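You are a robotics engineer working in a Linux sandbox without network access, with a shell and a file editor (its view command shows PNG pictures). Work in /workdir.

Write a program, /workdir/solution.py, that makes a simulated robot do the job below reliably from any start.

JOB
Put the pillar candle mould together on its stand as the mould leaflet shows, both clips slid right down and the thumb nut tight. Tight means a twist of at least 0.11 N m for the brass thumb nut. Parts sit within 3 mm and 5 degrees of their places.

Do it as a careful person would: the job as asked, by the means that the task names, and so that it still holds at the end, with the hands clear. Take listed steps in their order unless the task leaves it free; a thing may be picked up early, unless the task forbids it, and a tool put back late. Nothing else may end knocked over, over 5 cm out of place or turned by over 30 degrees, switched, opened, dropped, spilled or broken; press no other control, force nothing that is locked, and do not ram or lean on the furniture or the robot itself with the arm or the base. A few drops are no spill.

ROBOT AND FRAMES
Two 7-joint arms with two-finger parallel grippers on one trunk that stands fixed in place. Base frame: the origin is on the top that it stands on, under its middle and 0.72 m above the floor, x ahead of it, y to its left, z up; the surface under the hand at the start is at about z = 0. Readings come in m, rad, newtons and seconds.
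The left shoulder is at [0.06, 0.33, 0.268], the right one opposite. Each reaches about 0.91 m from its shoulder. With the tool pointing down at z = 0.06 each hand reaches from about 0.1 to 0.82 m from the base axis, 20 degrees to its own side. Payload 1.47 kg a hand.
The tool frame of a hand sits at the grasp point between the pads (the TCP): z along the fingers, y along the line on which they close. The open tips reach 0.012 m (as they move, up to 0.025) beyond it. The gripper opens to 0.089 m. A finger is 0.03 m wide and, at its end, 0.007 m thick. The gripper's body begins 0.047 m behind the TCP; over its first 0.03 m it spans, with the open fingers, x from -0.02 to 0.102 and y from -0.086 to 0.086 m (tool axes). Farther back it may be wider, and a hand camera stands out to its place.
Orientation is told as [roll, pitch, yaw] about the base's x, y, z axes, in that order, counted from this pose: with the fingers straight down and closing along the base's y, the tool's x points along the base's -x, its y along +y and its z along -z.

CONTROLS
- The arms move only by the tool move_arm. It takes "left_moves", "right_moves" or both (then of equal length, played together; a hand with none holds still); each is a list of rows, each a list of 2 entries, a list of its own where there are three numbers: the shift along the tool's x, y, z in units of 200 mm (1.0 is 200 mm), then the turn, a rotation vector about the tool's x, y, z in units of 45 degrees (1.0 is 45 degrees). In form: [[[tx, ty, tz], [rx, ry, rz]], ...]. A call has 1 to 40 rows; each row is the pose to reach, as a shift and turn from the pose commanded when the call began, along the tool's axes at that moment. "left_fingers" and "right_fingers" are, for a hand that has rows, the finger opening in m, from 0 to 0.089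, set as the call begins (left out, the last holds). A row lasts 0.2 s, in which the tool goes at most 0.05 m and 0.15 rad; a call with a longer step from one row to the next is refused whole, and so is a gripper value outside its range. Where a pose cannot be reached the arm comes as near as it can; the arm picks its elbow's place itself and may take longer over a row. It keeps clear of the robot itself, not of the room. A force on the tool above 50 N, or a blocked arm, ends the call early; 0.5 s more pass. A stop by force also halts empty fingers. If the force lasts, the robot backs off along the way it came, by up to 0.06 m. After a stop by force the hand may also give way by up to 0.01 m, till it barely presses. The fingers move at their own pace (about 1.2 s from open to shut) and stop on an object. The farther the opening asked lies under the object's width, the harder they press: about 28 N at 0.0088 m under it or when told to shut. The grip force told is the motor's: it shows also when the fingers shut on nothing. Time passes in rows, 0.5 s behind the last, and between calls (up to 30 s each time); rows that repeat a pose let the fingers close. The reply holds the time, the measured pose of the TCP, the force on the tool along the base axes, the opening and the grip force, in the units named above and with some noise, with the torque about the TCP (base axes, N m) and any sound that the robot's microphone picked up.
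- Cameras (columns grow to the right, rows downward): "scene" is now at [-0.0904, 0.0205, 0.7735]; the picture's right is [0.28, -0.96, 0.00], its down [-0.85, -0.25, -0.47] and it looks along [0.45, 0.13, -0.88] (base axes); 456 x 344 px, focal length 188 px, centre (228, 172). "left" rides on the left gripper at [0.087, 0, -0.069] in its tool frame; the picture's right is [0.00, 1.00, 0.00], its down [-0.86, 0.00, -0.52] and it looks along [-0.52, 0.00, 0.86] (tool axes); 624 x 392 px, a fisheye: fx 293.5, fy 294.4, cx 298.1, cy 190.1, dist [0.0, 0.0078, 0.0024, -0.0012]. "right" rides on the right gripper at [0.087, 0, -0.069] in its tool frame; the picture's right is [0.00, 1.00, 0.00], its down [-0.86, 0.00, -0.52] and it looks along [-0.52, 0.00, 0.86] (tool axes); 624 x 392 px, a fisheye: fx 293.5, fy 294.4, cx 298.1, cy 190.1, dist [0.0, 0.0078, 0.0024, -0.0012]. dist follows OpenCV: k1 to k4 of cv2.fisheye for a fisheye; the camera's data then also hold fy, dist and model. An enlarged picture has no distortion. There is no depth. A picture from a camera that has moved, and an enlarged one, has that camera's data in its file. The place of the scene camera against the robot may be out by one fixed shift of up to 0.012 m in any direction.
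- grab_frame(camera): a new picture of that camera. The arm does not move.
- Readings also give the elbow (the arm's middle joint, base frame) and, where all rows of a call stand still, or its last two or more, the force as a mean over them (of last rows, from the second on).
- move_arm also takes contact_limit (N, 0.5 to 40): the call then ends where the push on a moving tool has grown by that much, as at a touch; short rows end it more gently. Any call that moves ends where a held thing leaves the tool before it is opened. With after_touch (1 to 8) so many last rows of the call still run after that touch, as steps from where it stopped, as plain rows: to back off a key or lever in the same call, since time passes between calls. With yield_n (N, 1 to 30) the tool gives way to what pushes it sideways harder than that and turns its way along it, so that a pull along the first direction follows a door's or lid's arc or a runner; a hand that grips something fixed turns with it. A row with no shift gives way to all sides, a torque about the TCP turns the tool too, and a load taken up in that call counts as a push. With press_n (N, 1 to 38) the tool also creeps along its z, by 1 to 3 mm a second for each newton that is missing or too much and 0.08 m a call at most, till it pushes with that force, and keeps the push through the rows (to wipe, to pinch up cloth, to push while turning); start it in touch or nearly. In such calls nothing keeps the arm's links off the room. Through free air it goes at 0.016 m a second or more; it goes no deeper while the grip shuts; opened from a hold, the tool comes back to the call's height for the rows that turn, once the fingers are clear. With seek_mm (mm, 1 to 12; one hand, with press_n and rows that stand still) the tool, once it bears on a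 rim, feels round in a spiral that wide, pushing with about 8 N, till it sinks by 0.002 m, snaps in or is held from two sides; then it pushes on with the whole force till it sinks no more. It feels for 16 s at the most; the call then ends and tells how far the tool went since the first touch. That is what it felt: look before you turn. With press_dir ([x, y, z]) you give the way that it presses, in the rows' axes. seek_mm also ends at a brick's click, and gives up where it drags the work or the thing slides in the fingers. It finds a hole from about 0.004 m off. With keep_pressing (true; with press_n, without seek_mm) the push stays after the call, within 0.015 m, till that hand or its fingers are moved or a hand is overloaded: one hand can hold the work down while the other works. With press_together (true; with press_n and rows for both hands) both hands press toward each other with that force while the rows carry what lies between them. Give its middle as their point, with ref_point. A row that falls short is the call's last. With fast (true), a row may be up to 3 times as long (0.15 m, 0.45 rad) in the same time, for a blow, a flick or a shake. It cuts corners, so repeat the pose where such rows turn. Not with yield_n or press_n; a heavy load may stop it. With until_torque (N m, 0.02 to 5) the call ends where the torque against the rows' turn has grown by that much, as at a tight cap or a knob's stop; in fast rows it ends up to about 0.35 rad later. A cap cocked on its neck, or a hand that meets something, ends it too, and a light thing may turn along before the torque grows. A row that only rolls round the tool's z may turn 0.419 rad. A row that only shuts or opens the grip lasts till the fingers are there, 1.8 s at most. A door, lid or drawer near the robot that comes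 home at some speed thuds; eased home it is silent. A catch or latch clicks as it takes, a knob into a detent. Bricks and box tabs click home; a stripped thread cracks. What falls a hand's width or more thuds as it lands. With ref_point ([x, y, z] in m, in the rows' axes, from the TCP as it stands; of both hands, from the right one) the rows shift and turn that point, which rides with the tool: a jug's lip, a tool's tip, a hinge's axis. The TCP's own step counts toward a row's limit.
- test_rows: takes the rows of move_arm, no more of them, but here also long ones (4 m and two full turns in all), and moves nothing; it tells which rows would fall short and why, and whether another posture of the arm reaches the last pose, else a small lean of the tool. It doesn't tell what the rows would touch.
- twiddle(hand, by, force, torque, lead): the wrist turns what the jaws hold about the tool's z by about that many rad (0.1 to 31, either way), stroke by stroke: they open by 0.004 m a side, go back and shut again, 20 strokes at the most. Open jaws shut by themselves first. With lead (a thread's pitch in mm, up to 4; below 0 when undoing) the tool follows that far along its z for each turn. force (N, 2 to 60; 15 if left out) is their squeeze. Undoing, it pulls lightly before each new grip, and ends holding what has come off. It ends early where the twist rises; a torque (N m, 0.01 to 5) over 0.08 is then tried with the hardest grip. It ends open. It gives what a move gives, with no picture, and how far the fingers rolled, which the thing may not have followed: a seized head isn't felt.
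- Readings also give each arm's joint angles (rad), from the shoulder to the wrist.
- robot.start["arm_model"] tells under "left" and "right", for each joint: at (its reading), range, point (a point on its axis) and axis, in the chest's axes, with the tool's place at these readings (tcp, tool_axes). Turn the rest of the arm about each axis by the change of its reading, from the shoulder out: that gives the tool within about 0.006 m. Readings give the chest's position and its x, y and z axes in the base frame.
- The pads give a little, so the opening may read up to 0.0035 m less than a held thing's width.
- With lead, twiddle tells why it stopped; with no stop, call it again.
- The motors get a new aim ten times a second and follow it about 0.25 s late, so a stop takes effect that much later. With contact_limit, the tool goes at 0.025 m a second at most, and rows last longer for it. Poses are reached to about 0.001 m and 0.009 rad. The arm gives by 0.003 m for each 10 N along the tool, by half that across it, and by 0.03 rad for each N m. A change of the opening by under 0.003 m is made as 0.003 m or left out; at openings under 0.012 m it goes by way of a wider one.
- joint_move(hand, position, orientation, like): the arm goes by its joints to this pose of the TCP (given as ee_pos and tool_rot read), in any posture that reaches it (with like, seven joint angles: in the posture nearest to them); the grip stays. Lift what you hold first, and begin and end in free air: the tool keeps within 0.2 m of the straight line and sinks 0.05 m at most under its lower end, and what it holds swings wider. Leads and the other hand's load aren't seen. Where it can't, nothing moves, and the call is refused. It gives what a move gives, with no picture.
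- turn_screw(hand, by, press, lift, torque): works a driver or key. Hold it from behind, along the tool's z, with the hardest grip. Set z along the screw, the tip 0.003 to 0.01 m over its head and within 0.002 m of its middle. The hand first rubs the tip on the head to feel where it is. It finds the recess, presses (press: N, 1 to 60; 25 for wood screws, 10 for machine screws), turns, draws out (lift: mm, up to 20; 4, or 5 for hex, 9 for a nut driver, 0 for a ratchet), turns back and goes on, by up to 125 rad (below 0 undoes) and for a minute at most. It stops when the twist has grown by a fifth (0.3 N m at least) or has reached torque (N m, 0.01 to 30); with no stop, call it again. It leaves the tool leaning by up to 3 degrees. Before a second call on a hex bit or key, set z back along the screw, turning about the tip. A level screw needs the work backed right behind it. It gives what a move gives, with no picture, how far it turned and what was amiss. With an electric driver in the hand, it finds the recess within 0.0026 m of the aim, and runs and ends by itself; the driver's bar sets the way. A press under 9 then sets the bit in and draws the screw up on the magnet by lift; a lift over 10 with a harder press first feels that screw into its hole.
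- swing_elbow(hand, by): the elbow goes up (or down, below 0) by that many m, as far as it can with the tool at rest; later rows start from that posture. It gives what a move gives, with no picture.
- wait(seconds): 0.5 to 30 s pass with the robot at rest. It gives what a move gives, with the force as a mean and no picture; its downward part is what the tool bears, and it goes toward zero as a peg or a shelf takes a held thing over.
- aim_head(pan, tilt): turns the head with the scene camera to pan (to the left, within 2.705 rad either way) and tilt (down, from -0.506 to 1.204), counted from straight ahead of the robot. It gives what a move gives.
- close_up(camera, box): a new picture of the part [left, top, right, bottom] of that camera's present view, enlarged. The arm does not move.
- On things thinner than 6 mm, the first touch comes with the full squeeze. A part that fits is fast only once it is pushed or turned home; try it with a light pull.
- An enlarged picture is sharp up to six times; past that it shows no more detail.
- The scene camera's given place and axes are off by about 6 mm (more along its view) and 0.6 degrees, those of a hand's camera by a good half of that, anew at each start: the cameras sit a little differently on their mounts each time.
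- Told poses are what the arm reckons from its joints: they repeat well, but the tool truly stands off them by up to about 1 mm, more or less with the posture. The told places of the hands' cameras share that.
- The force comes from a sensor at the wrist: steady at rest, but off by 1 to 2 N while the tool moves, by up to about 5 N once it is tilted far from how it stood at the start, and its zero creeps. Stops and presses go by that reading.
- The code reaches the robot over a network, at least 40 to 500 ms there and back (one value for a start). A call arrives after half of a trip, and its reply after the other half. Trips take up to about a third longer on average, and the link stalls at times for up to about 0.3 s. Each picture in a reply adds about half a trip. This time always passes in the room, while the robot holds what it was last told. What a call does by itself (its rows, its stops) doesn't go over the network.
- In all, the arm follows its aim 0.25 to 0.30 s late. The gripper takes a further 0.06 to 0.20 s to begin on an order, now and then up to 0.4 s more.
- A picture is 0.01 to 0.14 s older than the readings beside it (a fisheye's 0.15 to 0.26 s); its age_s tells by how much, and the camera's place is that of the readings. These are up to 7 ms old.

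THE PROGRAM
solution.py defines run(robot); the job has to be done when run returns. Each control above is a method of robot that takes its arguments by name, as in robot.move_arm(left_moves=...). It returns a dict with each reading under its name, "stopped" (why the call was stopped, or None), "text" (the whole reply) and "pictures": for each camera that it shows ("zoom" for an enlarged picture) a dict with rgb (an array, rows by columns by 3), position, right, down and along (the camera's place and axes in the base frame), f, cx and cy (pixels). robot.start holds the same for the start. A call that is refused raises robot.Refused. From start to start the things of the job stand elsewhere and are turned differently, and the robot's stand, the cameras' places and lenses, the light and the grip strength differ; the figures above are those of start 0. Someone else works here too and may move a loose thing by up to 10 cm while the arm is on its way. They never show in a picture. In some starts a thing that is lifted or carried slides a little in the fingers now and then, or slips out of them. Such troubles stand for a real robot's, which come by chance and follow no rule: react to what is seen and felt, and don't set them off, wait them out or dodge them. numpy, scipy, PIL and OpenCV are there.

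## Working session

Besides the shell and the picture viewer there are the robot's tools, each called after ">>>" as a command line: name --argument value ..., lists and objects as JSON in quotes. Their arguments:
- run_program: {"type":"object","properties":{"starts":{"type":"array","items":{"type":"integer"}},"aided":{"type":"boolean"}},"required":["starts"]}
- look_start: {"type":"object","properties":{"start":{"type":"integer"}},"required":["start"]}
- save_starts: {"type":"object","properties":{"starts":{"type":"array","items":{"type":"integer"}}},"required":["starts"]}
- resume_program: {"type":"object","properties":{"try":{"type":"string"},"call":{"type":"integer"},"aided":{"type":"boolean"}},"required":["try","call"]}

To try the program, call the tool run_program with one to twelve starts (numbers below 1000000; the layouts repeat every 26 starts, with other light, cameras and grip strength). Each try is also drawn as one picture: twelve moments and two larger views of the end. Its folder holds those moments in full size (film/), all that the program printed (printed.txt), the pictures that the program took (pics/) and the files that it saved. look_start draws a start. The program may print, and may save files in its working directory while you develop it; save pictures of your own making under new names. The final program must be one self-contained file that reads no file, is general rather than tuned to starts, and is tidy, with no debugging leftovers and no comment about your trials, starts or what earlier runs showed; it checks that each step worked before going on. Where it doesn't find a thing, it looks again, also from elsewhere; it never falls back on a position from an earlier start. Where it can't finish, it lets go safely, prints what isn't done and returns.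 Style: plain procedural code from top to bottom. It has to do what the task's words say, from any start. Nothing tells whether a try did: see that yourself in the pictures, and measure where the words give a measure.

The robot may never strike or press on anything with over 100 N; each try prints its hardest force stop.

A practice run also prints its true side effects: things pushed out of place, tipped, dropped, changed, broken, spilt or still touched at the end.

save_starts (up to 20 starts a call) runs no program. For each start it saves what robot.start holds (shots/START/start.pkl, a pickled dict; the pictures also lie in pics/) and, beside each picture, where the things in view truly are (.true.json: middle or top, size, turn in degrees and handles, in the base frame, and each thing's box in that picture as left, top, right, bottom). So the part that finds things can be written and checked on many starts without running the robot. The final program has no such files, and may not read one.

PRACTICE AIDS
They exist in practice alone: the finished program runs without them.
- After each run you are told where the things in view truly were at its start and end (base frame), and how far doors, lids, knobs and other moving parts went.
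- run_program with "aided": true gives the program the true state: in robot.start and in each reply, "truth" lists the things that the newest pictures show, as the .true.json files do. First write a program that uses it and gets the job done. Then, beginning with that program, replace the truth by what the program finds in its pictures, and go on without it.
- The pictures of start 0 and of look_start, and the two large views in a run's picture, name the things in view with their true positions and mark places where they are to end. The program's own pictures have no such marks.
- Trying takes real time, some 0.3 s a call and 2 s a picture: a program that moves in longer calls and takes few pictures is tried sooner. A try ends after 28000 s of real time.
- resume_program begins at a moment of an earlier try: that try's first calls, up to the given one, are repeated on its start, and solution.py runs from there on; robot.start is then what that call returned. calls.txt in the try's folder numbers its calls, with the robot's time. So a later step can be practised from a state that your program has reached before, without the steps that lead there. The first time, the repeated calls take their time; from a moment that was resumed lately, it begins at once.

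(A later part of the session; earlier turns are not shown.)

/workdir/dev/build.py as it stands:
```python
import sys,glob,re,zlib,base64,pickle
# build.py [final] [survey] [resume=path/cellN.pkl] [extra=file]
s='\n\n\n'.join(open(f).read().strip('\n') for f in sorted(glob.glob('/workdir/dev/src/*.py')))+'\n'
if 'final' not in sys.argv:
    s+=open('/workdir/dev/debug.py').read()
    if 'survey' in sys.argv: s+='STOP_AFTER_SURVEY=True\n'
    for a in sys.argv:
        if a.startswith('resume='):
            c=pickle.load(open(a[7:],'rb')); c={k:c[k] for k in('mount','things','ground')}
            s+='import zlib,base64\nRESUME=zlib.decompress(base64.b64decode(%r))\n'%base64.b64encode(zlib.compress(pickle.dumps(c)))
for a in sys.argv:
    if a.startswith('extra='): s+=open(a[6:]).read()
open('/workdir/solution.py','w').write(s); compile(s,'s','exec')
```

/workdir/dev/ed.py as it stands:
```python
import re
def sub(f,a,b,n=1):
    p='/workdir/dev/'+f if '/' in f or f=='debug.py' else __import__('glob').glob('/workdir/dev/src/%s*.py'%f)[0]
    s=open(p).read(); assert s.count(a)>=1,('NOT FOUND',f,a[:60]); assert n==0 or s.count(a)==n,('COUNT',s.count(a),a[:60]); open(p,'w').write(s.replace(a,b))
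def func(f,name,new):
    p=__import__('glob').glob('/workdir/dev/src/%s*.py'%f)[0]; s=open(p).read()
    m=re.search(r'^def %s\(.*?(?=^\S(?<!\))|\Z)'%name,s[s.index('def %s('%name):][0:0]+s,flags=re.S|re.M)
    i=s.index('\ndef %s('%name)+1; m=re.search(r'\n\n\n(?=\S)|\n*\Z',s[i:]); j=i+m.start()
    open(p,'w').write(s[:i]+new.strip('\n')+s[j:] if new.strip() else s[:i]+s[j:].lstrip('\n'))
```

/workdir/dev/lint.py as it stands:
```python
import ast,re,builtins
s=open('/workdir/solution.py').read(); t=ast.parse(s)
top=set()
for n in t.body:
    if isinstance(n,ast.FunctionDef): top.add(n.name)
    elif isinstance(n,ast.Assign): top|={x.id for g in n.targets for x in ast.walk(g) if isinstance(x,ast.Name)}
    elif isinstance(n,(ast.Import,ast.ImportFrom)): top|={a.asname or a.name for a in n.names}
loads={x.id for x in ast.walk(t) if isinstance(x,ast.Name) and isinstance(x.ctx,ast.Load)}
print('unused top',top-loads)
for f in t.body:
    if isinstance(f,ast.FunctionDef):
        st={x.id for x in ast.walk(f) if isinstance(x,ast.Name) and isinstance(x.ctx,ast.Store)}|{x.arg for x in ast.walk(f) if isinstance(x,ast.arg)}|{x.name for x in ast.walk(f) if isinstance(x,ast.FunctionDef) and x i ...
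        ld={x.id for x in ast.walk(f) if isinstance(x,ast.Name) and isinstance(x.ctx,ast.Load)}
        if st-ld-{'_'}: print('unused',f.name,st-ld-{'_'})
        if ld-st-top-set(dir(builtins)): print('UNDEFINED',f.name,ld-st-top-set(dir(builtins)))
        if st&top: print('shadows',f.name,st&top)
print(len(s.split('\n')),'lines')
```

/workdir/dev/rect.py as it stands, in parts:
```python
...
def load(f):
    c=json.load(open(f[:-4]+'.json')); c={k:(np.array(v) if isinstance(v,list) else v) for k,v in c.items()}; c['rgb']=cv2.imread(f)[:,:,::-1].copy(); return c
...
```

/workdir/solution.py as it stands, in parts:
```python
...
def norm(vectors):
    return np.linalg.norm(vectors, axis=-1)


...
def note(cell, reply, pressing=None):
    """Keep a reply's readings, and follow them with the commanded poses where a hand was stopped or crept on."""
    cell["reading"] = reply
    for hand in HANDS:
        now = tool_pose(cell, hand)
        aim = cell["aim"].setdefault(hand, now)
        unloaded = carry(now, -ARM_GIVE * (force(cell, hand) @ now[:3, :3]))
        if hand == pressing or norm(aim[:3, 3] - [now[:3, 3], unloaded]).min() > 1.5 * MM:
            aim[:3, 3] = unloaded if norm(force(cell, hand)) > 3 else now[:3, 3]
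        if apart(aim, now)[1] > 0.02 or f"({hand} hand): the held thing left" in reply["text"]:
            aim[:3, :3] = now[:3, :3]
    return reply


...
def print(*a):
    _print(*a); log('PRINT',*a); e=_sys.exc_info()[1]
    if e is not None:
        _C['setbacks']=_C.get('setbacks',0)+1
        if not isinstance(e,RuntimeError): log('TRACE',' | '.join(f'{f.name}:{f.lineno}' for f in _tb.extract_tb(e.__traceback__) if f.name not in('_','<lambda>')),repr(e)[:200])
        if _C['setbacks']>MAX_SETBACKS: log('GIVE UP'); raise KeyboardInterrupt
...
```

>>> run_program --starts '[1050,1041,1056,1064,1065,1062,1058,1042]'

```text
start 1050: the program ran to its end; ended at 863 s after 341 calls; force stops 0; side effects: none; picture: runs/039_start1050/film.png
truly, at the start (base frame, m): red rubber seal middle [0.286, 0.195, 0.011], turned -9.0 degrees; mould half middle [0.191, 0.311, 0.045], turned 6.0 degrees; blue mould clip middle [0.306, -0.262, 0.041], turned -101.0 degrees; mould half middle [0.307, 0.328, 0.046], turned -23.0 degrees; blue mould clip middle [0.319, -0.198, 0.041], turned -101.0 degrees; yellow pouring collar middle [0.198, 0.229, 0.019], turned 69.0 degrees; centring bar middle [0.288, -0.338, 0.011], turned -132.0 degrees; brass thumb nut middle [0.242, -0.293, 0.012], turned -87.0 degrees; mould leaflet middle [0.533, -0.355, 0.133], turned -91.0 degrees; mould clip board middle [0.257, -0.252, 0.012], turned -101.0 degrees; mould stand middle [0.235, -0.04, 0.066], turned -90.0 degrees
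truly, at the end (base frame, m): red rubber seal middle [0.235, -0.04, 0.02], turned 23.0 degrees; mould half middle [0.221, -0.04, 0.054], turned 90.0 degrees; blue mould clip middle [0.235, -0.002, 0.057], turned 90.0 degrees; mould half middle [0.249, -0.04, 0.054], turned -89.0 degrees; blue mould clip middle [0.235, -0.078, 0.057], turned -90.0 degrees; yellow pouring collar middle [0.235, -0.04, 0.099], turned 14.0 degrees; centring bar middle [0.235, -0.04, 0.117], turned -90.0 degrees; brass thumb nut middle [0.235, -0.04, 0.128], turned -52.0 degrees; drilled craft stick middle [0.32, 0.498, 0.015], turned -90.0 degrees; mould leaflet middle [0.533, -0.355, 0.133], turned -91.0 degrees; sticky-footed wick middle [0.2, 0.501, 0.037], turned 0.0 degrees; drilled craft stick middle [0.32, 0.546, 0.015], turned -90.0 degrees; mould shell board middle [0.274, 0.309, 0.003], turned -95.0 degrees; sticky-footed wick middle [0.2, 0.547, 0.037], turned 0.0 degrees; stick board middle [0.32, 0.57, 0.007], turned -90.0 degrees; drilled craft stick middle [0.32, 0.594, 0.015], turned -90.0 degrees
The mould is assembled and the nut is tight.

start 1041: the program ran to its end; ended at 1062 s after 496 calls; force stops 0; side effects: none; picture: runs/039_start1041/film.png
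truly, at the start (base frame, m): red rubber seal middle [0.251, 0.248, 0.012], turned 75.0 degrees; mould half middle [0.177, 0.417, 0.046], turned -140.0 degrees; blue mould clip middle [0.26, -0.2, 0.041], turned -90.0 degrees; mould half middle [0.245, 0.372, 0.046], turned -88.0 degrees; blue mould clip middle [0.26, -0.135, 0.041], turned -90.0 degrees; yellow pouring collar middle [0.137, 0.224, 0.017], turned 115.0 degrees; centring bar middle [0.179, -0.14, 0.011], turned 103.0 degrees; brass thumb nut middle [0.135, -0.259, 0.012], turned 176.0 degrees; mould leaflet middle [0.515, -0.227, 0.133], turned -88.0 degrees; mould clip board middle [0.21, -0.2, 0.012], turned -90.0 degrees; mould stand middle [0.185, 0.01, 0.066], turned -90.0 degrees
truly, at the end (base frame, m): red rubber seal middle [0.185, 0.01, 0.02], turned 29.0 degrees; mould half middle [0.199, 0.01, 0.054], turned -90.0 degrees; blue mould clip middle [0.185, 0.047, 0.057], turned 90.0 degrees; mould half middle [0.171, 0.01, 0.054], turned 90.0 degrees; blue mould clip middle [0.185, -0.028, 0.057], turned -90.0 degrees; yellow pouring collar middle [0.185, 0.009, 0.099], turned 77.0 degrees; centring bar middle [0.185, 0.01, 0.117], turned 90.0 degrees; brass thumb nut middle [0.185, 0.01, 0.128], turned -173.0 degrees; drilled craft stick middle [0.27, 0.548, 0.015], turned -90.0 degrees; mould shell board middle [0.212, 0.323, 0.003], turned -88.0 degrees; drilled craft stick middle [0.27, 0.596, 0.015], turned -90.0 degrees; mould leaflet middle [0.515, -0.227, 0.133], turned -88.0 degrees; sticky-footed wick middle [0.15, 0.551, 0.037], turned 0.0 degrees; stick board middle [0.27, 0.62, 0.007], turned -90.0 degrees; drilled craft stick middle [0.27, 0.644, 0.015], turned -90.0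 degrees; sticky-footed wick middle [0.15, 0.597, 0.037], turned 0.0 degrees
Setback: a part slipped out of the fingers on the way.
Setback: a part slipped out of the fingers on the way.
Setback: a part slipped out of the fingers on the way.
Setback: a part slipped out of the fingers on the way.
The mould is assembled and the nut is tight.

start 1056: the program ran to its end; ended at 779 s after 303 calls; force stops 0; side effects: none; picture: runs/039_start1056/film.png
truly, at the start (base frame, m): red rubber seal middle [0.301, 0.199, 0.012], turned 133.0 degrees; mould half middle [0.24, 0.338, 0.046], turned 5.0 degrees; blue mould clip middle [0.297, -0.244, 0.041], turned -82.0 degrees; mould half middle [0.324, 0.339, 0.046], turned -115.0 degrees; blue mould clip middle [0.288, -0.18, 0.041], turned -82.0 degrees; yellow pouring collar middle [0.195, 0.247, 0.019], turned -25.0 degrees; centring bar middle [0.183, -0.22, 0.011], turned -131.0 degrees; brass thumb nut middle [0.217, -0.37, 0.01], turned 39.0 degrees; mould leaflet middle [0.536, -0.348, 0.133], turned -90.0 degrees; mould stand middle [0.235, -0.04, 0.066], turned -90.0 degrees; mould clip board middle [0.248, -0.252, 0.012], turned -82.0 degrees
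truly, at the end (base frame, m): red rubber seal middle [0.235, -0.04, 0.02], turned 109.0 degrees; mould half middle [0.221, -0.04, 0.054], turned 90.0 degrees; blue mould clip middle [0.235, -0.001, 0.057], turned 90.0 degrees; mould half middle [0.249, -0.04, 0.054], turned -90.0 degrees; blue mould clip middle [0.235, -0.078, 0.057], turned -90.0 degrees; yellow pouring collar middle [0.235, -0.04, 0.099], turned -49.0 degrees; centring bar middle [0.235, -0.04, 0.117], turned -90.0 degrees; brass thumb nut middle [0.235, -0.04, 0.128], turned 164.0 degrees; drilled craft stick middle [0.32, 0.498, 0.015], turned -90.0 degrees; mould leaflet middle [0.536, -0.348, 0.133], turned -90.0 degrees; sticky-footed wick middle [0.2, 0.501, 0.037], turned 0.0 degrees; drilled craft stick middle [0.32, 0.546, 0.015], turned -90.0 degrees; sticky-footed wick middle [0.2, 0.547, 0.037], turned 0.0 degrees; mould shell board middle [0.271, 0.3, 0.003], turned -94.0 degrees; stick board middle [0.32, 0.57, 0.007], turned -90.0 degrees; drilled craft stick middle [0.32, 0.594, 0.015], turned -90.0 degrees
The mould is assembled and the nut is tight.

start 1064: the program ran to its end; ended at 870 s after 338 calls; force stops 0; side effects: none; picture: runs/039_start1064/film.png
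truly, at the start (base frame, m): red rubber seal middle [0.332, 0.19, 0.012], turned 47.0 degrees; mould half middle [0.253, 0.381, 0.045], turned 101.0 degrees; blue mould clip middle [0.301, -0.271, 0.041], turned -90.0 degrees; mould half middle [0.307, 0.336, 0.046], turned 73.0 degrees; blue mould clip middle [0.3, -0.206, 0.041], turned -90.0 degrees; yellow pouring collar middle [0.2, 0.227, 0.019], turned -122.0 degrees; centring bar middle [0.31, -0.36, 0.011], turned -157.0 degrees; brass thumb nut middle [0.169, -0.316, 0.012], turned 176.0 degrees; mould leaflet middle [0.471, -0.323, 0.133], turned -88.0 degrees; mould clip board middle [0.251, -0.271, 0.012], turned -90.0 degrees; mould stand middle [0.235, -0.04, 0.066], turned -90.0 degrees
truly, at the end (base frame, m): red rubber seal middle [0.235, -0.04, 0.02], turned 15.0 degrees; mould half middle [0.249, -0.041, 0.054], turned -90.0 degrees; blue mould clip middle [0.235, -0.003, 0.057], turned 90.0 degrees; mould half middle [0.222, -0.041, 0.054], turned 90.0 degrees; blue mould clip middle [0.235, -0.078, 0.057], turned -90.0 degrees; yellow pouring collar middle [0.235, -0.041, 0.099], turned -109.0 degrees; centring bar middle [0.235, -0.04, 0.117], turned -90.0 degrees; brass thumb nut middle [0.235, -0.04, 0.128], turned -176.0 degrees; mould leaflet middle [0.471, -0.323, 0.133], turned -88.0 degrees; drilled craft stick middle [0.32, 0.498, 0.015], turned -90.0 degrees; sticky-footed wick middle [0.2, 0.501, 0.037], turned 0.0 degrees; drilled craft stick middle [0.32, 0.546, 0.015], turned -90.0 degrees; sticky-footed wick middle [0.2, 0.547, 0.037], turned 0.0 degrees; stick board middle [0.32, 0.57, 0.007], turned -90.0 degrees; drilled craft stick middle [0.32, 0.594, 0.015], turned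 -90.0 degrees; mould shell board middle [0.272, 0.273, 0.003], turned -93.0 degrees
The mould is assembled and the nut is tight.

start 1065: the program ran to its end; ended at 721 s after 316 calls; force stops 0; side effects: none; picture: runs/039_start1065/film.png
truly, at the start (base frame, m): red rubber seal middle [0.359, 0.257, 0.011], turned 10.0 degrees; mould half middle [0.218, 0.349, 0.046], turned -26.0 degrees; blue mould clip middle [0.306, -0.263, 0.041], turned -100.0 degrees; mould half middle [0.339, 0.338, 0.045], turned -154.0 degrees; blue mould clip middle [0.317, -0.199, 0.041], turned -100.0 degrees; yellow pouring collar middle [0.179, 0.215, 0.018], turned -103.0 degrees; centring bar middle [0.187, -0.215, 0.011], turned -154.0 degrees; brass thumb nut middle [0.242, -0.286, 0.012], turned -15.0 degrees; mould leaflet middle [0.505, -0.295, 0.133], turned -93.0 degrees; mould stand middle [0.235, -0.04, 0.066], turned -90.0 degrees; mould clip board middle [0.257, -0.255, 0.012], turned -100.0 degrees; mould shell board middle [0.267, 0.251, 0.003], turned -87.0 degrees
truly, at the end (base frame, m): red rubber seal middle [0.235, -0.039, 0.02], turned -36.0 degrees; mould half middle [0.221, -0.04, 0.054], turned 90.0 degrees; blue mould clip middle [0.235, -0.002, 0.057], turned 90.0 degrees; mould half middle [0.249, -0.04, 0.054], turned -91.0 degrees; blue mould clip middle [0.235, -0.078, 0.057], turned -90.0 degrees; yellow pouring collar middle [0.235, -0.04, 0.099], turned -155.0 degrees; centring bar middle [0.235, -0.04, 0.117], turned -90.0 degrees; brass thumb nut middle [0.235, -0.04, 0.128], turned 14.0 degrees; drilled craft stick middle [0.32, 0.498, 0.015], turned -90.0 degrees; mould leaflet middle [0.505, -0.295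, 0.133], turned -93.0 degrees; sticky-footed wick middle [0.2, 0.501, 0.037], turned 0.0 degrees; drilled craft stick middle [0.32, 0.546, 0.015], turned -90.0 degrees; sticky-footed wick middle [0.2, 0.547, 0.037], turned 0.0 degrees; stick board middle [0.32, 0.57, 0.007], turned -90.0 degrees; drilled craft stick middle [0.32, 0.594, 0.015], turned -90.0 degrees; sticky-footed wick middle [0.2, 0.593, 0.037], turned 0.0 degrees
The mould is assembled and the nut is tight.

start 1062: the program ran to its end; ended at 1199 s after 509 calls; force stops 0; side effects: none; picture: runs/039_start1062/film.png
truly, at the start (base frame, m): red rubber seal middle [0.231, 0.3, 0.012], turned -103.0 degrees; mould half middle [0.346, 0.236, 0.014], turned 99.0 degrees; blue mould clip middle [0.26, -0.2, 0.041], turned -90.0 degrees; mould half middle [0.162, 0.406, 0.046], turned 114.0 degrees; blue mould clip middle [0.26, -0.135, 0.041], turned -90.0 degrees; yellow pouring collar middle [0.112, 0.23, 0.016], turned -114.0 degrees; centring bar middle [0.262, -0.245, 0.011], turned -178.0 degrees; brass thumb nut middle [0.164, -0.259, 0.012], turned 101.0 degrees; mould leaflet middle [0.51, -0.263, 0.133], turned -86.0 degrees; mould stand middle [0.185, 0.01, 0.066], turned -90.0 degrees; mould shell board middle [0.21, 0.335, 0.003], turned -90.0 degrees; mould clip board middle [0.21, -0.2, 0.012], turned -90.0 degrees
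truly, at the end (base frame, m): red rubber seal middle [0.185, 0.01, 0.02], turned -168.0 degrees; mould half middle [0.199, 0.01, 0.054], turned -90.0 degrees; blue mould clip middle [0.185, 0.048, 0.057], turned 90.0 degrees; mould half middle [0.171, 0.01, 0.054], turned 90.0 degrees; blue mould clip middle [0.185, -0.029, 0.057], turned -90.0 degrees; yellow pouring collar middle [0.186, 0.01, 0.099], turned -139.0 degrees; centring bar middle [0.185, 0.01, 0.117], turned 90.0 degrees; brass thumb nut middle [0.185, 0.01, 0.128], turned 133.0 degrees; drilled craft stick middle [0.27, 0.548, 0.015], turned -90.0 degrees; mould leaflet middle [0.51, -0.263, 0.133], turned -86.0 degrees; mould shell board middle [0.21, 0.335, 0.003], turned -90.0 degrees; drilled craft stick middle [0.27, 0.596, 0.015], turned -90.0 degrees; sticky-footed wick middle [0.15, 0.551, 0.037], turned 0.0 degrees; stick board middle [0.27, 0.62, 0.007], turned -90.0 degrees; drilled craft stick middle [0.27, 0.644, 0.015], turned -90.0 degrees; sticky-footed wick middle [0.15, 0.597, 0.037], turned 0.0 degrees
Setback: a part slipped out of the fingers on the way.
Setback: a part slipped out of the fingers on the way.
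Setback: a part slipped out of the fingers on the way.
The mould is assembled and the nut is tight.

start 1058: the program ran to its end; ended at 939 s after 350 calls; force stops 0; side effects: none; picture: runs/039_start1058/film.png
truly, at the start (base frame, m): red rubber seal middle [0.357, 0.165, 0.012], turned -153.0 degrees; mould half middle [0.217, 0.3, 0.046], turned -155.0 degrees; blue mould clip middle [0.31, -0.3, 0.041], turned -90.0 degrees; mould half middle [0.329, 0.209, 0.027], turned -12.0 degrees; blue mould clip middle [0.31, -0.235, 0.041], turned -90.0 degrees; yellow pouring collar middle [0.226, 0.21, 0.019], turned -96.0 degrees; centring bar middle [0.289, -0.366, 0.011], turned 107.0 degrees; brass thumb nut middle [0.203, -0.419, 0.006], turned 50.0 degrees; mould leaflet middle [0.532, -0.33, 0.133], turned -82.0 degrees; mould stand middle [0.235, -0.09, 0.066], turned -90.0 degrees; mould clip board middle [0.26, -0.3, 0.012], turned -90.0 degrees; mould shell board middle [0.273, 0.211, 0.003], turned -96.0 degrees
truly, at the end (base frame, m): red rubber seal middle [0.235, -0.09, 0.02], turned 171.0 degrees; mould half middle [0.249, -0.09, 0.054], turned -90.0 degrees; blue mould clip middle [0.234, -0.052, 0.057], turned 90.0 degrees; mould half middle [0.221, -0.091, 0.054], turned 90.0 degrees; blue mould clip middle [0.235, -0.128, 0.057], turned -91.0 degrees; yellow pouring collar middle [0.236, -0.091, 0.099], turned -139.0 degrees; centring bar middle [0.235, -0.09, 0.117], turned -90.0 degrees; brass thumb nut middle [0.235, -0.09, 0.128], turned 169.0 degrees; drilled craft stick middle [0.32, 0.448, 0.015], turned -90.0 degrees; drilled craft stick middle [0.32, 0.496, 0.015], turned -90.0 degrees; sticky-footed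 wick middle [0.2, 0.451, 0.037], turned 0.0 degrees; sticky-footed wick middle [0.2, 0.497, 0.037], turned 0.0 degrees; drilled craft stick middle [0.32, 0.544, 0.015], turned -90.0 degrees; mould leaflet middle [0.532, -0.33, 0.133], turned -82.0 degrees; stick board middle [0.32, 0.52, 0.007], turned -90.0 degrees; sticky-footed wick middle [0.2, 0.543, 0.037], turned 0.0 degrees
The mould is assembled and the nut is tight.

start 1042: the program ran to its end; ended at 1400 s after 651 calls; force stops 0; side effects: none; picture: runs/039_start1042/film.png
truly, at the start (base frame, m): red rubber seal middle [0.225, 0.317, 0.012], turned -175.0 degrees; mould half middle [0.193, 0.442, 0.015], turned 179.0 degrees; blue mould clip middle [0.311, -0.236, 0.041], turned -87.0 degrees; mould half middle [0.154, 0.185, 0.017], turned -55.0 degrees; blue mould clip middle [0.308, -0.171, 0.041], turned -87.0 degrees; yellow pouring collar middle [0.334, 0.245, 0.019], turned 55.0 degrees; centring bar middle [0.218, -0.278, 0.011], turned -53.0 degrees; brass thumb nut middle [0.196, -0.368, 0.006], turned 62.0 degrees; mould leaflet middle [0.532, -0.31, 0.133], turned -86.0 degrees; mould stand middle [0.235, -0.04, 0.066], turned -90.0 degrees; mould clip board middle [0.261, -0.238, 0.012], turned -87.0 degrees; mould shell board middle [0.266, 0.295, 0.003], turned -87.0 degrees
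truly, at the end (base frame, m): red rubber seal middle [0.235, -0.04, 0.02], turned 113.0 degrees; mould half middle [0.249, -0.041, 0.054], turned -90.0 degrees; blue mould clip middle [0.235, -0.002, 0.057], turned 90.0 degrees; mould half middle [0.221, -0.04, 0.054], turned 90.0 degrees; blue mould clip middle [0.235, -0.078, 0.057], turned -90.0 degrees; yellow pouring collar middle [0.235, -0.04, 0.099], turned 12.0 degrees; centring bar middle [0.235, -0.04, 0.117], turned -90.0 degrees; brass thumb nut middle [0.235, -0.04, 0.128], turned 161.0 degrees; drilled craft stick middle [0.32, 0.498, 0.015], turned -90.0 degrees; sticky-footed wick middle [0.2, 0.501, 0.037], turned 0.0 degrees; drilled craft stick middle [0.32, 0.546, 0.015], turned -90.0 degrees; mould leaflet middle [0.532, -0.31, 0.133], turned -86.0 degrees; sticky-footed wick middle [0.2, 0.547, 0.037], turned 0.0 degrees; mould shell board middle [0.266, 0.295, 0.003], turned -87.0 degrees; stick board middle [0.32, 0.57, 0.007], turned -90.0 degrees; drilled craft stick middle [0.32, 0.594, 0.015], turned -90.0 degrees
Setback: a part slipped out of the fingers on the way.
Setback: the fingers did not get down to the half.
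Setback: the half is not between the fingers.
Setback: a part slipped out of the fingers on the way.
Setback: a part slipped out of the fingers on the way.
Setback: a part slipped out of the fingers on the way.
The mould is assembled and the nut is tight.
```

```bash
cd /workdir; cat runs/039*/log.txt | grep -c "leant\|TRACE"; grep -E -B6 "did not get down" runs/039_start1042/log.txt | cut -c1-250; echo; grep -h -o "F \[[^]]*\]" runs/03[6-9]*/log.txt | python3 -c "
import sys,numpy as np
print('largest force reading',max(np.linalg.norm(eval(l[2:])) for l in sys.stdin))"; python3 dev/build.py final; python3 dev/lint.py; awk 'length>120' solution.py; sed -n 1,22p solution.py; grep -n -i -E "open\(|pickle|truth|debug|trial|start [0-9]|layout" solution.py
```

```text
0
[156] fitting_plan half [192.5, 401.4, -1.0] [87.9, -0.3, 178.9] 0.0s NONE
[156] fitting_plan half [340.6, 57.1, -1.0] [77.5, -0.5, -66.6] 0.0s NONE
[157] shifting_plan half [192.5, 401.4, -1.0] [87.9, -0.3, 178.9] 2.1s left w 80 grip [-0.0, 17.8, 41.3] [180.0, -85.0, -90.0] goal [499.5, 285.5, -0.2] [90.0, 0.0, 180.0] tilts [3, 5]
[157]   pick_up
[159]     m035 half  0.81 d=1.6mm 1.7deg [192.0, 402.8, -0.3] [87.0, 1.2, 178.8] sure 88 
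[161]       move left [192.1, 442.7, 28.3] err [-0.3, -0.4, 8.7] F [0.2, -0.3, 0.1] open 0.0884 {'contact_limit': 6} elbow 0.24 left hand out of reach, approached as far as the arm can: row 19 (row 19: the arm would meet the robot's body; short by 0.
[161] PRINT Setback: the fingers did not get down to the half.

largest force reading 30.37647115778921
unused top {'run'}
UNDEFINED tidy_up {'trouble'}
UNDEFINED run {'trouble'}
1829 lines
"""Assemble the pillar candle mould: seal, two halves, two clips, collar, centring bar, thumb nut.

Parts are found by colour in the hand cameras and measured by fitting their edges. Poses are 4 x 4
matrices in the base frame, in metres; the shapes of the parts are drawn in millimetres.
"""
from functools import cache
from itertools import product

import cv2
import numpy as np
from scipy.ndimage import distance_transform_edt
from scipy.optimize import least_squares
from scipy.spatial import cKDTree
from scipy.spatial.transform import Rotation

MM = 0.001
DEG = np.pi / 180
X, Y, Z = np.eye(3)


# ---------------------------------------------------------------- poses
```

```bash
cd /workdir && python3 - <<'E'
import sys; sys.path.insert(0,'/workdir/dev')
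from ed import *
sub('20','''    cell["reading"] = reply
''','''    cell["reading"] = reply
    if "leant on" in reply["text"]:
        print("Warning: an arm leant on something.")
''')
import pickle,glob
f=sorted(glob.glob('/workdir/shots/*/start.pkl'))[0]; print('text' in pickle.load(open(f,'rb')))
import random
r=random.SystemRandom(); s=[r.randrange(2000,1000000) for _ in range(16)]; print(s,[n%26 for n in s])
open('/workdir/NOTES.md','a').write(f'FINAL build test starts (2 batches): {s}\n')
E
python3 dev/build.py final; python3 dev/lint.py; python3 -c "import runpy; print(callable(runpy.run_path('solution.py')['run']))"; grep -c "DEV HOOKS" solution.py; md5sum solution.py; cp solution.py dev/final_v1.py
```

```text
True
[157623, 582448, 62903, 771794, 971978, 406846, 401422, 985966, 750698, 552036, 321280, 806635, 43625, 745715, 867444, 547047] [11, 22, 9, 10, 20, 24, 8, 20, 0, 4, 24, 11, 23, 9, 6, 7]
unused top {'run'}
UNDEFINED tidy_up {'trouble'}
UNDEFINED run {'trouble'}
1831 lines
True
0
0d50c984948eb4097d6d46550dd0a320  solution.py
```

>>> run_program --starts '[157623,582448,62903,771794,971978,406846,401422,985966]'

```text
start 157623: the program ran to its end; ended at 888 s after 345 calls; force stops 0; side effects: none; picture: runs/040_start157623/film.png
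truly, at the start (base frame, m): red rubber seal middle [0.358, 0.359, 0.01], turned -123.0 degrees; mould half middle [0.192, 0.236, 0.046], turned -66.0 degrees; blue mould clip middle [0.297, -0.251, 0.041], turned -92.0 degrees; mould half middle [0.281, 0.332, 0.046], turned -77.0 degrees; blue mould clip middle [0.299, -0.186, 0.041], turned -92.0 degrees; yellow pouring collar middle [0.279, 0.22, 0.019], turned -26.0 degrees; centring bar middle [0.288, -0.332, 0.011], turned -148.0 degrees; brass thumb nut middle [0.176, -0.276, 0.012], turned -39.0 degrees; mould leaflet middle [0.541, -0.297, 0.133], turned -80.0 degrees; mould clip board middle [0.247, -0.249, 0.012], turned -92.0 degrees; mould stand middle [0.235, -0.04, 0.066], turned -90.0 degrees; mould shell board middle [0.259, 0.3, 0.003], turned -94.0 degrees
truly, at the end (base frame, m): red rubber seal middle [0.235, -0.04, 0.02], turned -144.0 degrees; mould half middle [0.249, -0.041, 0.054], turned -90.0 degrees; blue mould clip middle [0.235, -0.002, 0.057], turned 90.0 degrees; mould half middle [0.221, -0.04, 0.054], turned 90.0 degrees; blue mould clip middle [0.235, -0.079, 0.057], turned -90.0 degrees; yellow pouring collar middle [0.235, -0.04, 0.099], turned -66.0 degrees; centring bar middle [0.235, -0.039, 0.117], turned -90.0 degrees; brass thumb nut middle [0.235, -0.04, 0.128], turned -20.0 degrees; drilled craft stick middle [0.32, 0.498, 0.015], turned -90.0 degrees; sticky-footed wick middle [0.2, 0.501, 0.037], turned 0.0 degrees; drilled craft stick middle [0.32, 0.546, 0.015], turned -90.0 degrees; sticky-footed wick middle [0.2, 0.547, 0.037], turned 0.0 degrees; mould shell board middle [0.259, 0.3, 0.003], turned -94.0 degrees; mould leaflet middle [0.541, -0.297,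 0.133], turned -80.0 degrees; stick board middle [0.32, 0.57, 0.007], turned -90.0 degrees; drilled craft stick middle [0.32, 0.594, 0.015], turned -90.0 degrees
The mould is assembled and the nut is tight.

start 582448: the program ran to its end; ended at 985 s after 405 calls; force stops 0; side effects: none; picture: runs/040_start582448/film.png
truly, at the start (base frame, m): red rubber seal middle [0.231, 0.3, 0.012], turned -103.0 degrees; mould half middle [0.346, 0.236, 0.014], turned 99.0 degrees; blue mould clip middle [0.26, -0.2, 0.041], turned -90.0 degrees; mould half middle [0.162, 0.406, 0.046], turned 114.0 degrees; blue mould clip middle [0.26, -0.135, 0.041], turned -90.0 degrees; yellow pouring collar middle [0.112, 0.23, 0.016], turned -114.0 degrees; centring bar middle [0.262, -0.245, 0.011], turned -178.0 degrees; brass thumb nut middle [0.164, -0.259, 0.012], turned 101.0 degrees; mould leaflet middle [0.51, -0.263, 0.133], turned -86.0 degrees; mould clip board middle [0.21, -0.2, 0.012], turned -90.0 degrees; mould stand middle [0.185, 0.01, 0.066], turned -90.0 degrees; mould shell board middle [0.21, 0.335, 0.003], turned -90.0 degrees
truly, at the end (base frame, m): red rubber seal middle [0.185, 0.01, 0.02], turned -176.0 degrees; mould half middle [0.199, 0.009, 0.054], turned -91.0 degrees; blue mould clip middle [0.185, 0.048, 0.057], turned 90.0 degrees; mould half middle [0.171, 0.01, 0.054], turned 90.0 degrees; blue mould clip middle [0.184, -0.028, 0.057], turned -90.0 degrees; yellow pouring collar middle [0.186, 0.009, 0.099], turned -123.0 degrees; centring bar middle [0.185, 0.01, 0.117], turned 90.0 degrees; brass thumb nut middle [0.185, 0.01, 0.128], turned 108.0 degrees; drilled craft stick middle [0.27, 0.548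, 0.015], turned -90.0 degrees; mould leaflet middle [0.51, -0.263, 0.133], turned -86.0 degrees; mould shell board middle [0.21, 0.335, 0.003], turned -90.0 degrees; drilled craft stick middle [0.27, 0.596, 0.015], turned -90.0 degrees; sticky-footed wick middle [0.15, 0.551, 0.037], turned 0.0 degrees; stick board middle [0.27, 0.62, 0.007], turned -90.0 degrees; drilled craft stick middle [0.27, 0.644, 0.015], turned -90.0 degrees; sticky-footed wick middle [0.15, 0.597, 0.037], turned 0.0 degrees
Setback: a part slipped out of the fingers on the way.
Setback: a part slipped out of the fingers on the way.
The mould is assembled and the nut is tight.

start 62903: the program ran to its end; ended at 767 s after 323 calls; force stops 0; side effects: none; picture: runs/040_start62903/film.png
truly, at the start (base frame, m): red rubber seal middle [0.323, 0.187, 0.012], turned 164.0 degrees; mould half middle [0.224, 0.333, 0.046], turned 89.0 degrees; blue mould clip middle [0.296, -0.236, 0.041], turned -84.0 degrees; mould half middle [0.388, 0.326, 0.014], turned -36.0 degrees; blue mould clip middle [0.289, -0.172, 0.041], turned -84.0 degrees; yellow pouring collar middle [0.166, 0.211, 0.016], turned 19.0 degrees; centring bar middle [0.294, -0.34, 0.011], turned 57.0 degrees; brass thumb nut middle [0.236, -0.264, 0.012], turned 78.0 degrees; mould leaflet middle [0.515, -0.331, 0.133], turned -76.0 degrees; mould stand middle [0.235, -0.04, 0.066], turned -90.0 degrees; mould clip board middle [0.247, -0.242, 0.012], turned -84.0 degrees
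truly, at the end (base frame, m): red rubber seal middle [0.235, -0.04, 0.02], turned 133.0 degrees; mould half middle [0.222, -0.041, 0.054], turned 90.0 degrees; blue mould clip middle [0.236, -0.003, 0.057], turned 89.0 degrees; mould half middle [0.249, -0.041, 0.054], turned -90.0 degrees; blue mould clip middle [0.236, -0.079, 0.057], turned -91.0 degrees; yellow pouring collar middle [0.235, -0.041, 0.099], turned -14.0 degrees; centring bar middle [0.235, -0.04, 0.117], turned 90.0 degrees; brass thumb nut middle [0.235, -0.04, 0.128], turned 110.0 degrees; drilled craft stick middle [0.32, 0.498, 0.015], turned -90.0 degrees; mould leaflet middle [0.515, -0.331, 0.133], turned -76.0 degrees; sticky-footed wick middle [0.2, 0.501, 0.037], turned 0.0 degrees; drilled craft stick middle [0.32, 0.546, 0.015], turned -90.0 degrees; sticky-footed wick middle [0.2, 0.547, 0.037], turned 0.0 degrees; stick board middle [0.32, 0.57, 0.007], turned -90.0 degrees; drilled craft stick middle [0.32, 0.594, 0.015], turned -90.0 degrees; mould shell board middle [0.263, 0.26, 0.003], turned -89.0 degrees
The mould is assembled and the nut is tight.

start 771794: the program ran to its end; ended at 792 s after 311 calls; force stops 0; side effects: none; picture: runs/040_start771794/film.png
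truly, at the start (base frame, m): red rubber seal middle [0.286, 0.195, 0.011], turned -9.0 degrees; mould half middle [0.191, 0.311, 0.045], turned 6.0 degrees; blue mould clip middle [0.306, -0.262, 0.041], turned -101.0 degrees; mould half middle [0.307, 0.328, 0.046], turned -23.0 degrees; blue mould clip middle [0.319, -0.198, 0.041], turned -101.0 degrees; yellow pouring collar middle [0.198, 0.229, 0.019], turned 69.0 degrees; centring bar middle [0.288, -0.338, 0.011], turned -132.0 degrees; brass thumb nut middle [0.242, -0.293, 0.012], turned -87.0 degrees; mould leaflet middle [0.533, -0.355, 0.133], turned -91.0 degrees; mould stand middle [0.235, -0.04, 0.066], turned -90.0 degrees; mould clip board middle [0.257, -0.252, 0.012], turned -101.0 degrees
truly, at the end (base frame, m): red rubber seal middle [0.235, -0.04, 0.02], turned 25.0 degrees; mould half middle [0.221, -0.041, 0.054], turned 90.0 degrees; blue mould clip middle [0.235, -0.002, 0.057], turned 90.0 degrees; mould half middle [0.249, -0.041, 0.054], turned -90.0 degrees; blue mould clip middle [0.236, -0.079, 0.057], turned -90.0 degrees; yellow pouring collar middle [0.235, -0.041, 0.099], turned -8.0 degrees; centring bar middle [0.235, -0.04, 0.117], turned -90.0 degrees; brass thumb nut middle [0.235, -0.04, 0.128], turned -97.0 degrees; drilled craft stick middle [0.32, 0.498, 0.015], turned -90.0 degrees; mould leaflet middle [0.533, -0.355, 0.133], turned -91.0 degrees; sticky-footed wick middle [0.2, 0.501, 0.037], turned 0.0 degrees; drilled craft stick middle [0.32, 0.546, 0.015], turned -90.0 degrees; mould shell board middle [0.274, 0.309, 0.003], turned -95.0 degrees; sticky-footed wick middle [0.2, 0.547, 0.037], turned 0.0 degrees; stick board middle [0.32, 0.57, 0.007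], turned -90.0 degrees; drilled craft stick middle [0.32, 0.594, 0.015], turned -90.0 degrees
The mould is assembled and the nut is tight.

start 971978: the program ran to its end; ended at 884 s after 386 calls; force stops 0; side effects: none; picture: runs/040_start971978/film.png
truly, at the start (base frame, m): red rubber seal middle [0.205, 0.37, 0.012], turned 4.0 degrees; mould half middle [0.219, 0.126, 0.014], turned 177.0 degrees; blue mould clip middle [0.31, -0.25, 0.041], turned -90.0 degrees; mould half middle [0.3, 0.37, 0.046], turned 87.0 degrees; blue mould clip middle [0.31, -0.185, 0.041], turned -90.0 degrees; yellow pouring collar middle [0.209, 0.277, 0.019], turned 85.0 degrees; centring bar middle [0.214, -0.273, 0.011], turned 117.0 degrees; brass thumb nut middle [0.206, -0.369, 0.006], turned -108.0 degrees; mould leaflet middle [0.543, -0.333, 0.133], turned -81.0 degrees; mould stand middle [0.235, -0.04, 0.066], turned -90.0 degrees; mould clip board middle [0.26, -0.25, 0.012], turned -90.0 degrees; mould shell board middle [0.26, 0.285, 0.003], turned -90.0 degrees
truly, at the end (base frame, m): red rubber seal middle [0.235, -0.04, 0.02], turned -102.0 degrees; mould half middle [0.249, -0.041, 0.054], turned -90.0 degrees; blue mould clip middle [0.235, -0.002, 0.057], turned 90.0 degrees; mould half middle [0.221, -0.04, 0.054], turned 90.0 degrees; blue mould clip middle [0.235, -0.078, 0.057], turned -90.0 degrees; yellow pouring collar middle [0.236, -0.04, 0.099], turned 67.0 degrees; centring bar middle [0.235, -0.04, 0.117], turned 91.0 degrees; brass thumb nut middle [0.235, -0.04, 0.128], turned 10.0 degrees; drilled craft stick middle [0.32, 0.498, 0.015], turned -90.0 degrees; sticky-footed wick middle [0.2, 0.501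, 0.037], turned 0.0 degrees; drilled craft stick middle [0.32, 0.546, 0.015], turned -90.0 degrees; mould leaflet middle [0.543, -0.333, 0.133], turned -81.0 degrees; sticky-footed wick middle [0.2, 0.547, 0.037], turned 0.0 degrees; stick board middle [0.32, 0.57, 0.007], turned -90.0 degrees; drilled craft stick middle [0.32, 0.594, 0.015], turned -90.0 degrees; mould shell board middle [0.26, 0.285, 0.003], turned -90.0 degrees
Setback: the collar is not between the fingers.
The mould is assembled and the nut is tight.

start 406846: the program ran to its end; ended at 811 s after 337 calls; force stops 0; side effects: none; picture: runs/040_start406846/film.png
truly, at the start (base frame, m): red rubber seal middle [0.332, 0.19, 0.012], turned 47.0 degrees; mould half middle [0.253, 0.381, 0.045], turned 101.0 degrees; blue mould clip middle [0.301, -0.271, 0.041], turned -90.0 degrees; mould half middle [0.307, 0.336, 0.046], turned 73.0 degrees; blue mould clip middle [0.3, -0.206, 0.041], turned -90.0 degrees; yellow pouring collar middle [0.2, 0.227, 0.019], turned -122.0 degrees; centring bar middle [0.31, -0.36, 0.011], turned -157.0 degrees; brass thumb nut middle [0.169, -0.316, 0.012], turned 176.0 degrees; mould leaflet middle [0.471, -0.323, 0.133], turned -88.0 degrees; mould stand middle [0.235, -0.04, 0.066], turned -90.0 degrees; mould clip board middle [0.251, -0.271, 0.012], turned -90.0 degrees
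truly, at the end (base frame, m): red rubber seal middle [0.235, -0.04, 0.02], turned 16.0 degrees; mould half middle [0.249, -0.04, 0.054], turned -90.0 degrees; blue mould clip middle [0.236, -0.002, 0.057], turned 90.0 degrees; mould half middle [0.222, -0.04, 0.054], turned 90.0 degrees; blue mould clip middle [0.236, -0.078, 0.057], turned -91.0 degrees; yellow pouring collar middle [0.236, -0.041, 0.099], turned -176.0 degrees; centring bar middle [0.235, -0.04, 0.117], turned -90.0 degrees; brass thumb nut middle [0.235, -0.04, 0.128], turned -160.0 degrees; mould leaflet middle [0.471, -0.323, 0.133], turned -88.0 degrees; drilled craft stick middle [0.32, 0.498, 0.015], turned -90.0 degrees; sticky-footed wick middle [0.2, 0.501, 0.037], turned 0.0 degrees; drilled craft stick middle [0.32, 0.546, 0.015], turned -90.0 degrees; sticky-footed wick middle [0.2, 0.547, 0.037], turned 0.0 degrees; stick board middle [0.32, 0.57, 0.007], turned -90.0 degrees; drilled craft stick middle [0.32, 0.594, 0.015], turned -90.0 degrees; mould shell board middle [0.272, 0.273, 0.003], turned -93.0 degrees
The mould is assembled and the nut is tight.

start 401422: the program ran to its end; ended at 840 s after 326 calls; force stops 0; side effects: none; picture: runs/040_start401422/film.png
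truly, at the start (base frame, m): red rubber seal middle [0.38, 0.203, 0.012], turned -88.0 degrees; mould half middle [0.221, 0.287, 0.045], turned -175.0 degrees; blue mould clip middle [0.342, -0.304, 0.041], turned -88.0 degrees; mould half middle [0.437, 0.339, 0.014], turned 91.0 degrees; blue mould clip middle [0.34, -0.239, 0.041], turned -88.0 degrees; yellow pouring collar middle [0.211, 0.142, 0.016], turned 58.0 degrees; centring bar middle [0.36, -0.374, 0.011], turned 109.0 degrees; brass thumb nut middle [0.217, -0.351, 0.012], turned -177.0 degrees; mould leaflet middle [0.523, -0.382, 0.133], turned -93.0 degrees; mould stand middle [0.285, -0.09, 0.066], turned -90.0 degrees; mould shell board middle [0.31, 0.235, 0.003], turned -90.0 degrees; mould clip board middle [0.292, -0.305, 0.012], turned -88.0 degrees
truly, at the end (base frame, m): red rubber seal middle [0.285, -0.09, 0.02], turned -133.0 degrees; mould half middle [0.299, -0.09, 0.054], turned -90.0 degrees; blue mould clip middle [0.284, -0.052, 0.057], turned 90.0 degrees; mould half middle [0.271, -0.09, 0.054], turned 90.0 degrees; blue mould clip middle [0.285, -0.128, 0.057], turned -90.0 degrees; yellow pouring collar middle [0.286, -0.09, 0.099], turned 30.0 degrees; centring bar middle [0.285, -0.09, 0.117], turned -90.0 degrees; brass thumb nut middle [0.285, -0.09, 0.128], turned -151.0 degrees; sticky-footed wick middle [0.25, 0.451, 0.037], turned 0.0 degrees; drilled craft stick middle [0.37, 0.448, 0.015], turned -90.0 degrees; mould leaflet middle [0.523, -0.382, 0.133], turned -93.0 degrees; sticky-footed wick middle [0.25, 0.497, 0.037], turned 0.0 degrees; drilled craft stick middle [0.37, 0.496, 0.015], turned -90.0 degrees; sticky-footed wick middle [0.25, 0.543,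 0.037], turned 0.0 degrees; drilled craft stick middle [0.37, 0.544, 0.015], turned -90.0 degrees; stick board middle [0.37, 0.52, 0.007], turned -90.0 degrees
truly, parts that move: brown carton back bottom flap turns from 90 (shut) to 0 (open) degrees: 0 at the start, 0 to 0 on the way, 0 at the end; brown carton left bottom flap turns from 90 (shut) to 0 (open) degrees: 0 at the start, 0 to 0 on the way, 0 at the end; brown carton front bottom flap turns from 90 (shut) to 0 (open) degrees: 0 at the start, 0 to 0 on the way, 0 at the end
The mould is assembled and the nut is tight.

start 985966: the program ran to its end; ended at 980 s after 376 calls; force stops 0; side effects: none; picture: runs/040_start985966/film.png
truly, at the start (base frame, m): red rubber seal middle [0.205, 0.37, 0.012], turned 4.0 degrees; mould half middle [0.219, 0.126, 0.014], turned 177.0 degrees; blue mould clip middle [0.31, -0.25, 0.041], turned -90.0 degrees; mould half middle [0.3, 0.37, 0.046], turned 87.0 degrees; blue mould clip middle [0.31, -0.185, 0.041], turned -90.0 degrees; yellow pouring collar middle [0.209, 0.277, 0.019], turned 85.0 degrees; centring bar middle [0.214, -0.273, 0.011], turned 117.0 degrees; brass thumb nut middle [0.206, -0.369, 0.006], turned -108.0 degrees; mould leaflet middle [0.543, -0.333, 0.133], turned -81.0 degrees; mould clip board middle [0.26, -0.25, 0.012], turned -90.0 degrees; mould stand middle [0.235, -0.04, 0.066], turned -90.0 degrees; mould shell board middle [0.26, 0.285, 0.003], turned -90.0 degrees
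truly, at the end (base frame, m): red rubber seal middle [0.235, -0.04, 0.02], turned -99.0 degrees; mould half middle [0.249, -0.04, 0.054], turned -90.0 degrees; blue mould clip middle [0.236, -0.002, 0.057], turned 88.0 degrees; mould half middle [0.222, -0.04, 0.054], turned 90.0 degrees; blue mould clip middle [0.235, -0.079, 0.057], turned -90.0 degrees; yellow pouring collar middle [0.235, -0.04, 0.099], turned 42.0 degrees; centring bar middle [0.235, -0.04, 0.117], turned 90.0 degrees; brass thumb nut middle [0.235, -0.04, 0.128], turned -26.0 degrees; drilled craft stick middle [0.32, 0.498, 0.015], turned -90.0 degrees; sticky-footed wick middle [0.2, 0.501, 0.037], turned 0.0 degrees; drilled craft stick middle [0.32, 0.546, 0.015], turned -90.0 degrees; mould leaflet middle [0.543, -0.333, 0.133], turned -81.0 degrees; sticky-footed wick middle [0.2, 0.547, 0.037], turned 0.0 degrees; stick board middle [0.32, 0.57, 0.007], turned -90.0 degrees; drilled craft stick middle [0.32, 0.594, 0.015], turned -90.0 degrees; mould shell board middle [0.26, 0.285, 0.003], turned -90.0 degrees
Setback: a part slipped out of the fingers on the way.
The mould is assembled and the nut is tight.
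```

```bash
cd /workdir && md5sum solution.py dev/final_v1.py && wc -l solution.py && ls runs | tail -20
```

```text
0d50c984948eb4097d6d46550dd0a320  solution.py
0d50c984948eb4097d6d46550dd0a320  dev/final_v1.py
1830 solution.py
038_start1051
038_start1052
038_start1054
038_start1061
039_start1041
039_start1042
039_start1050
039_start1056
039_start1058
039_start1062
039_start1064
039_start1065
040_start157623
040_start401422
040_start406846
040_start582448
040_start62903
040_start771794
040_start971978
040_start985966
```

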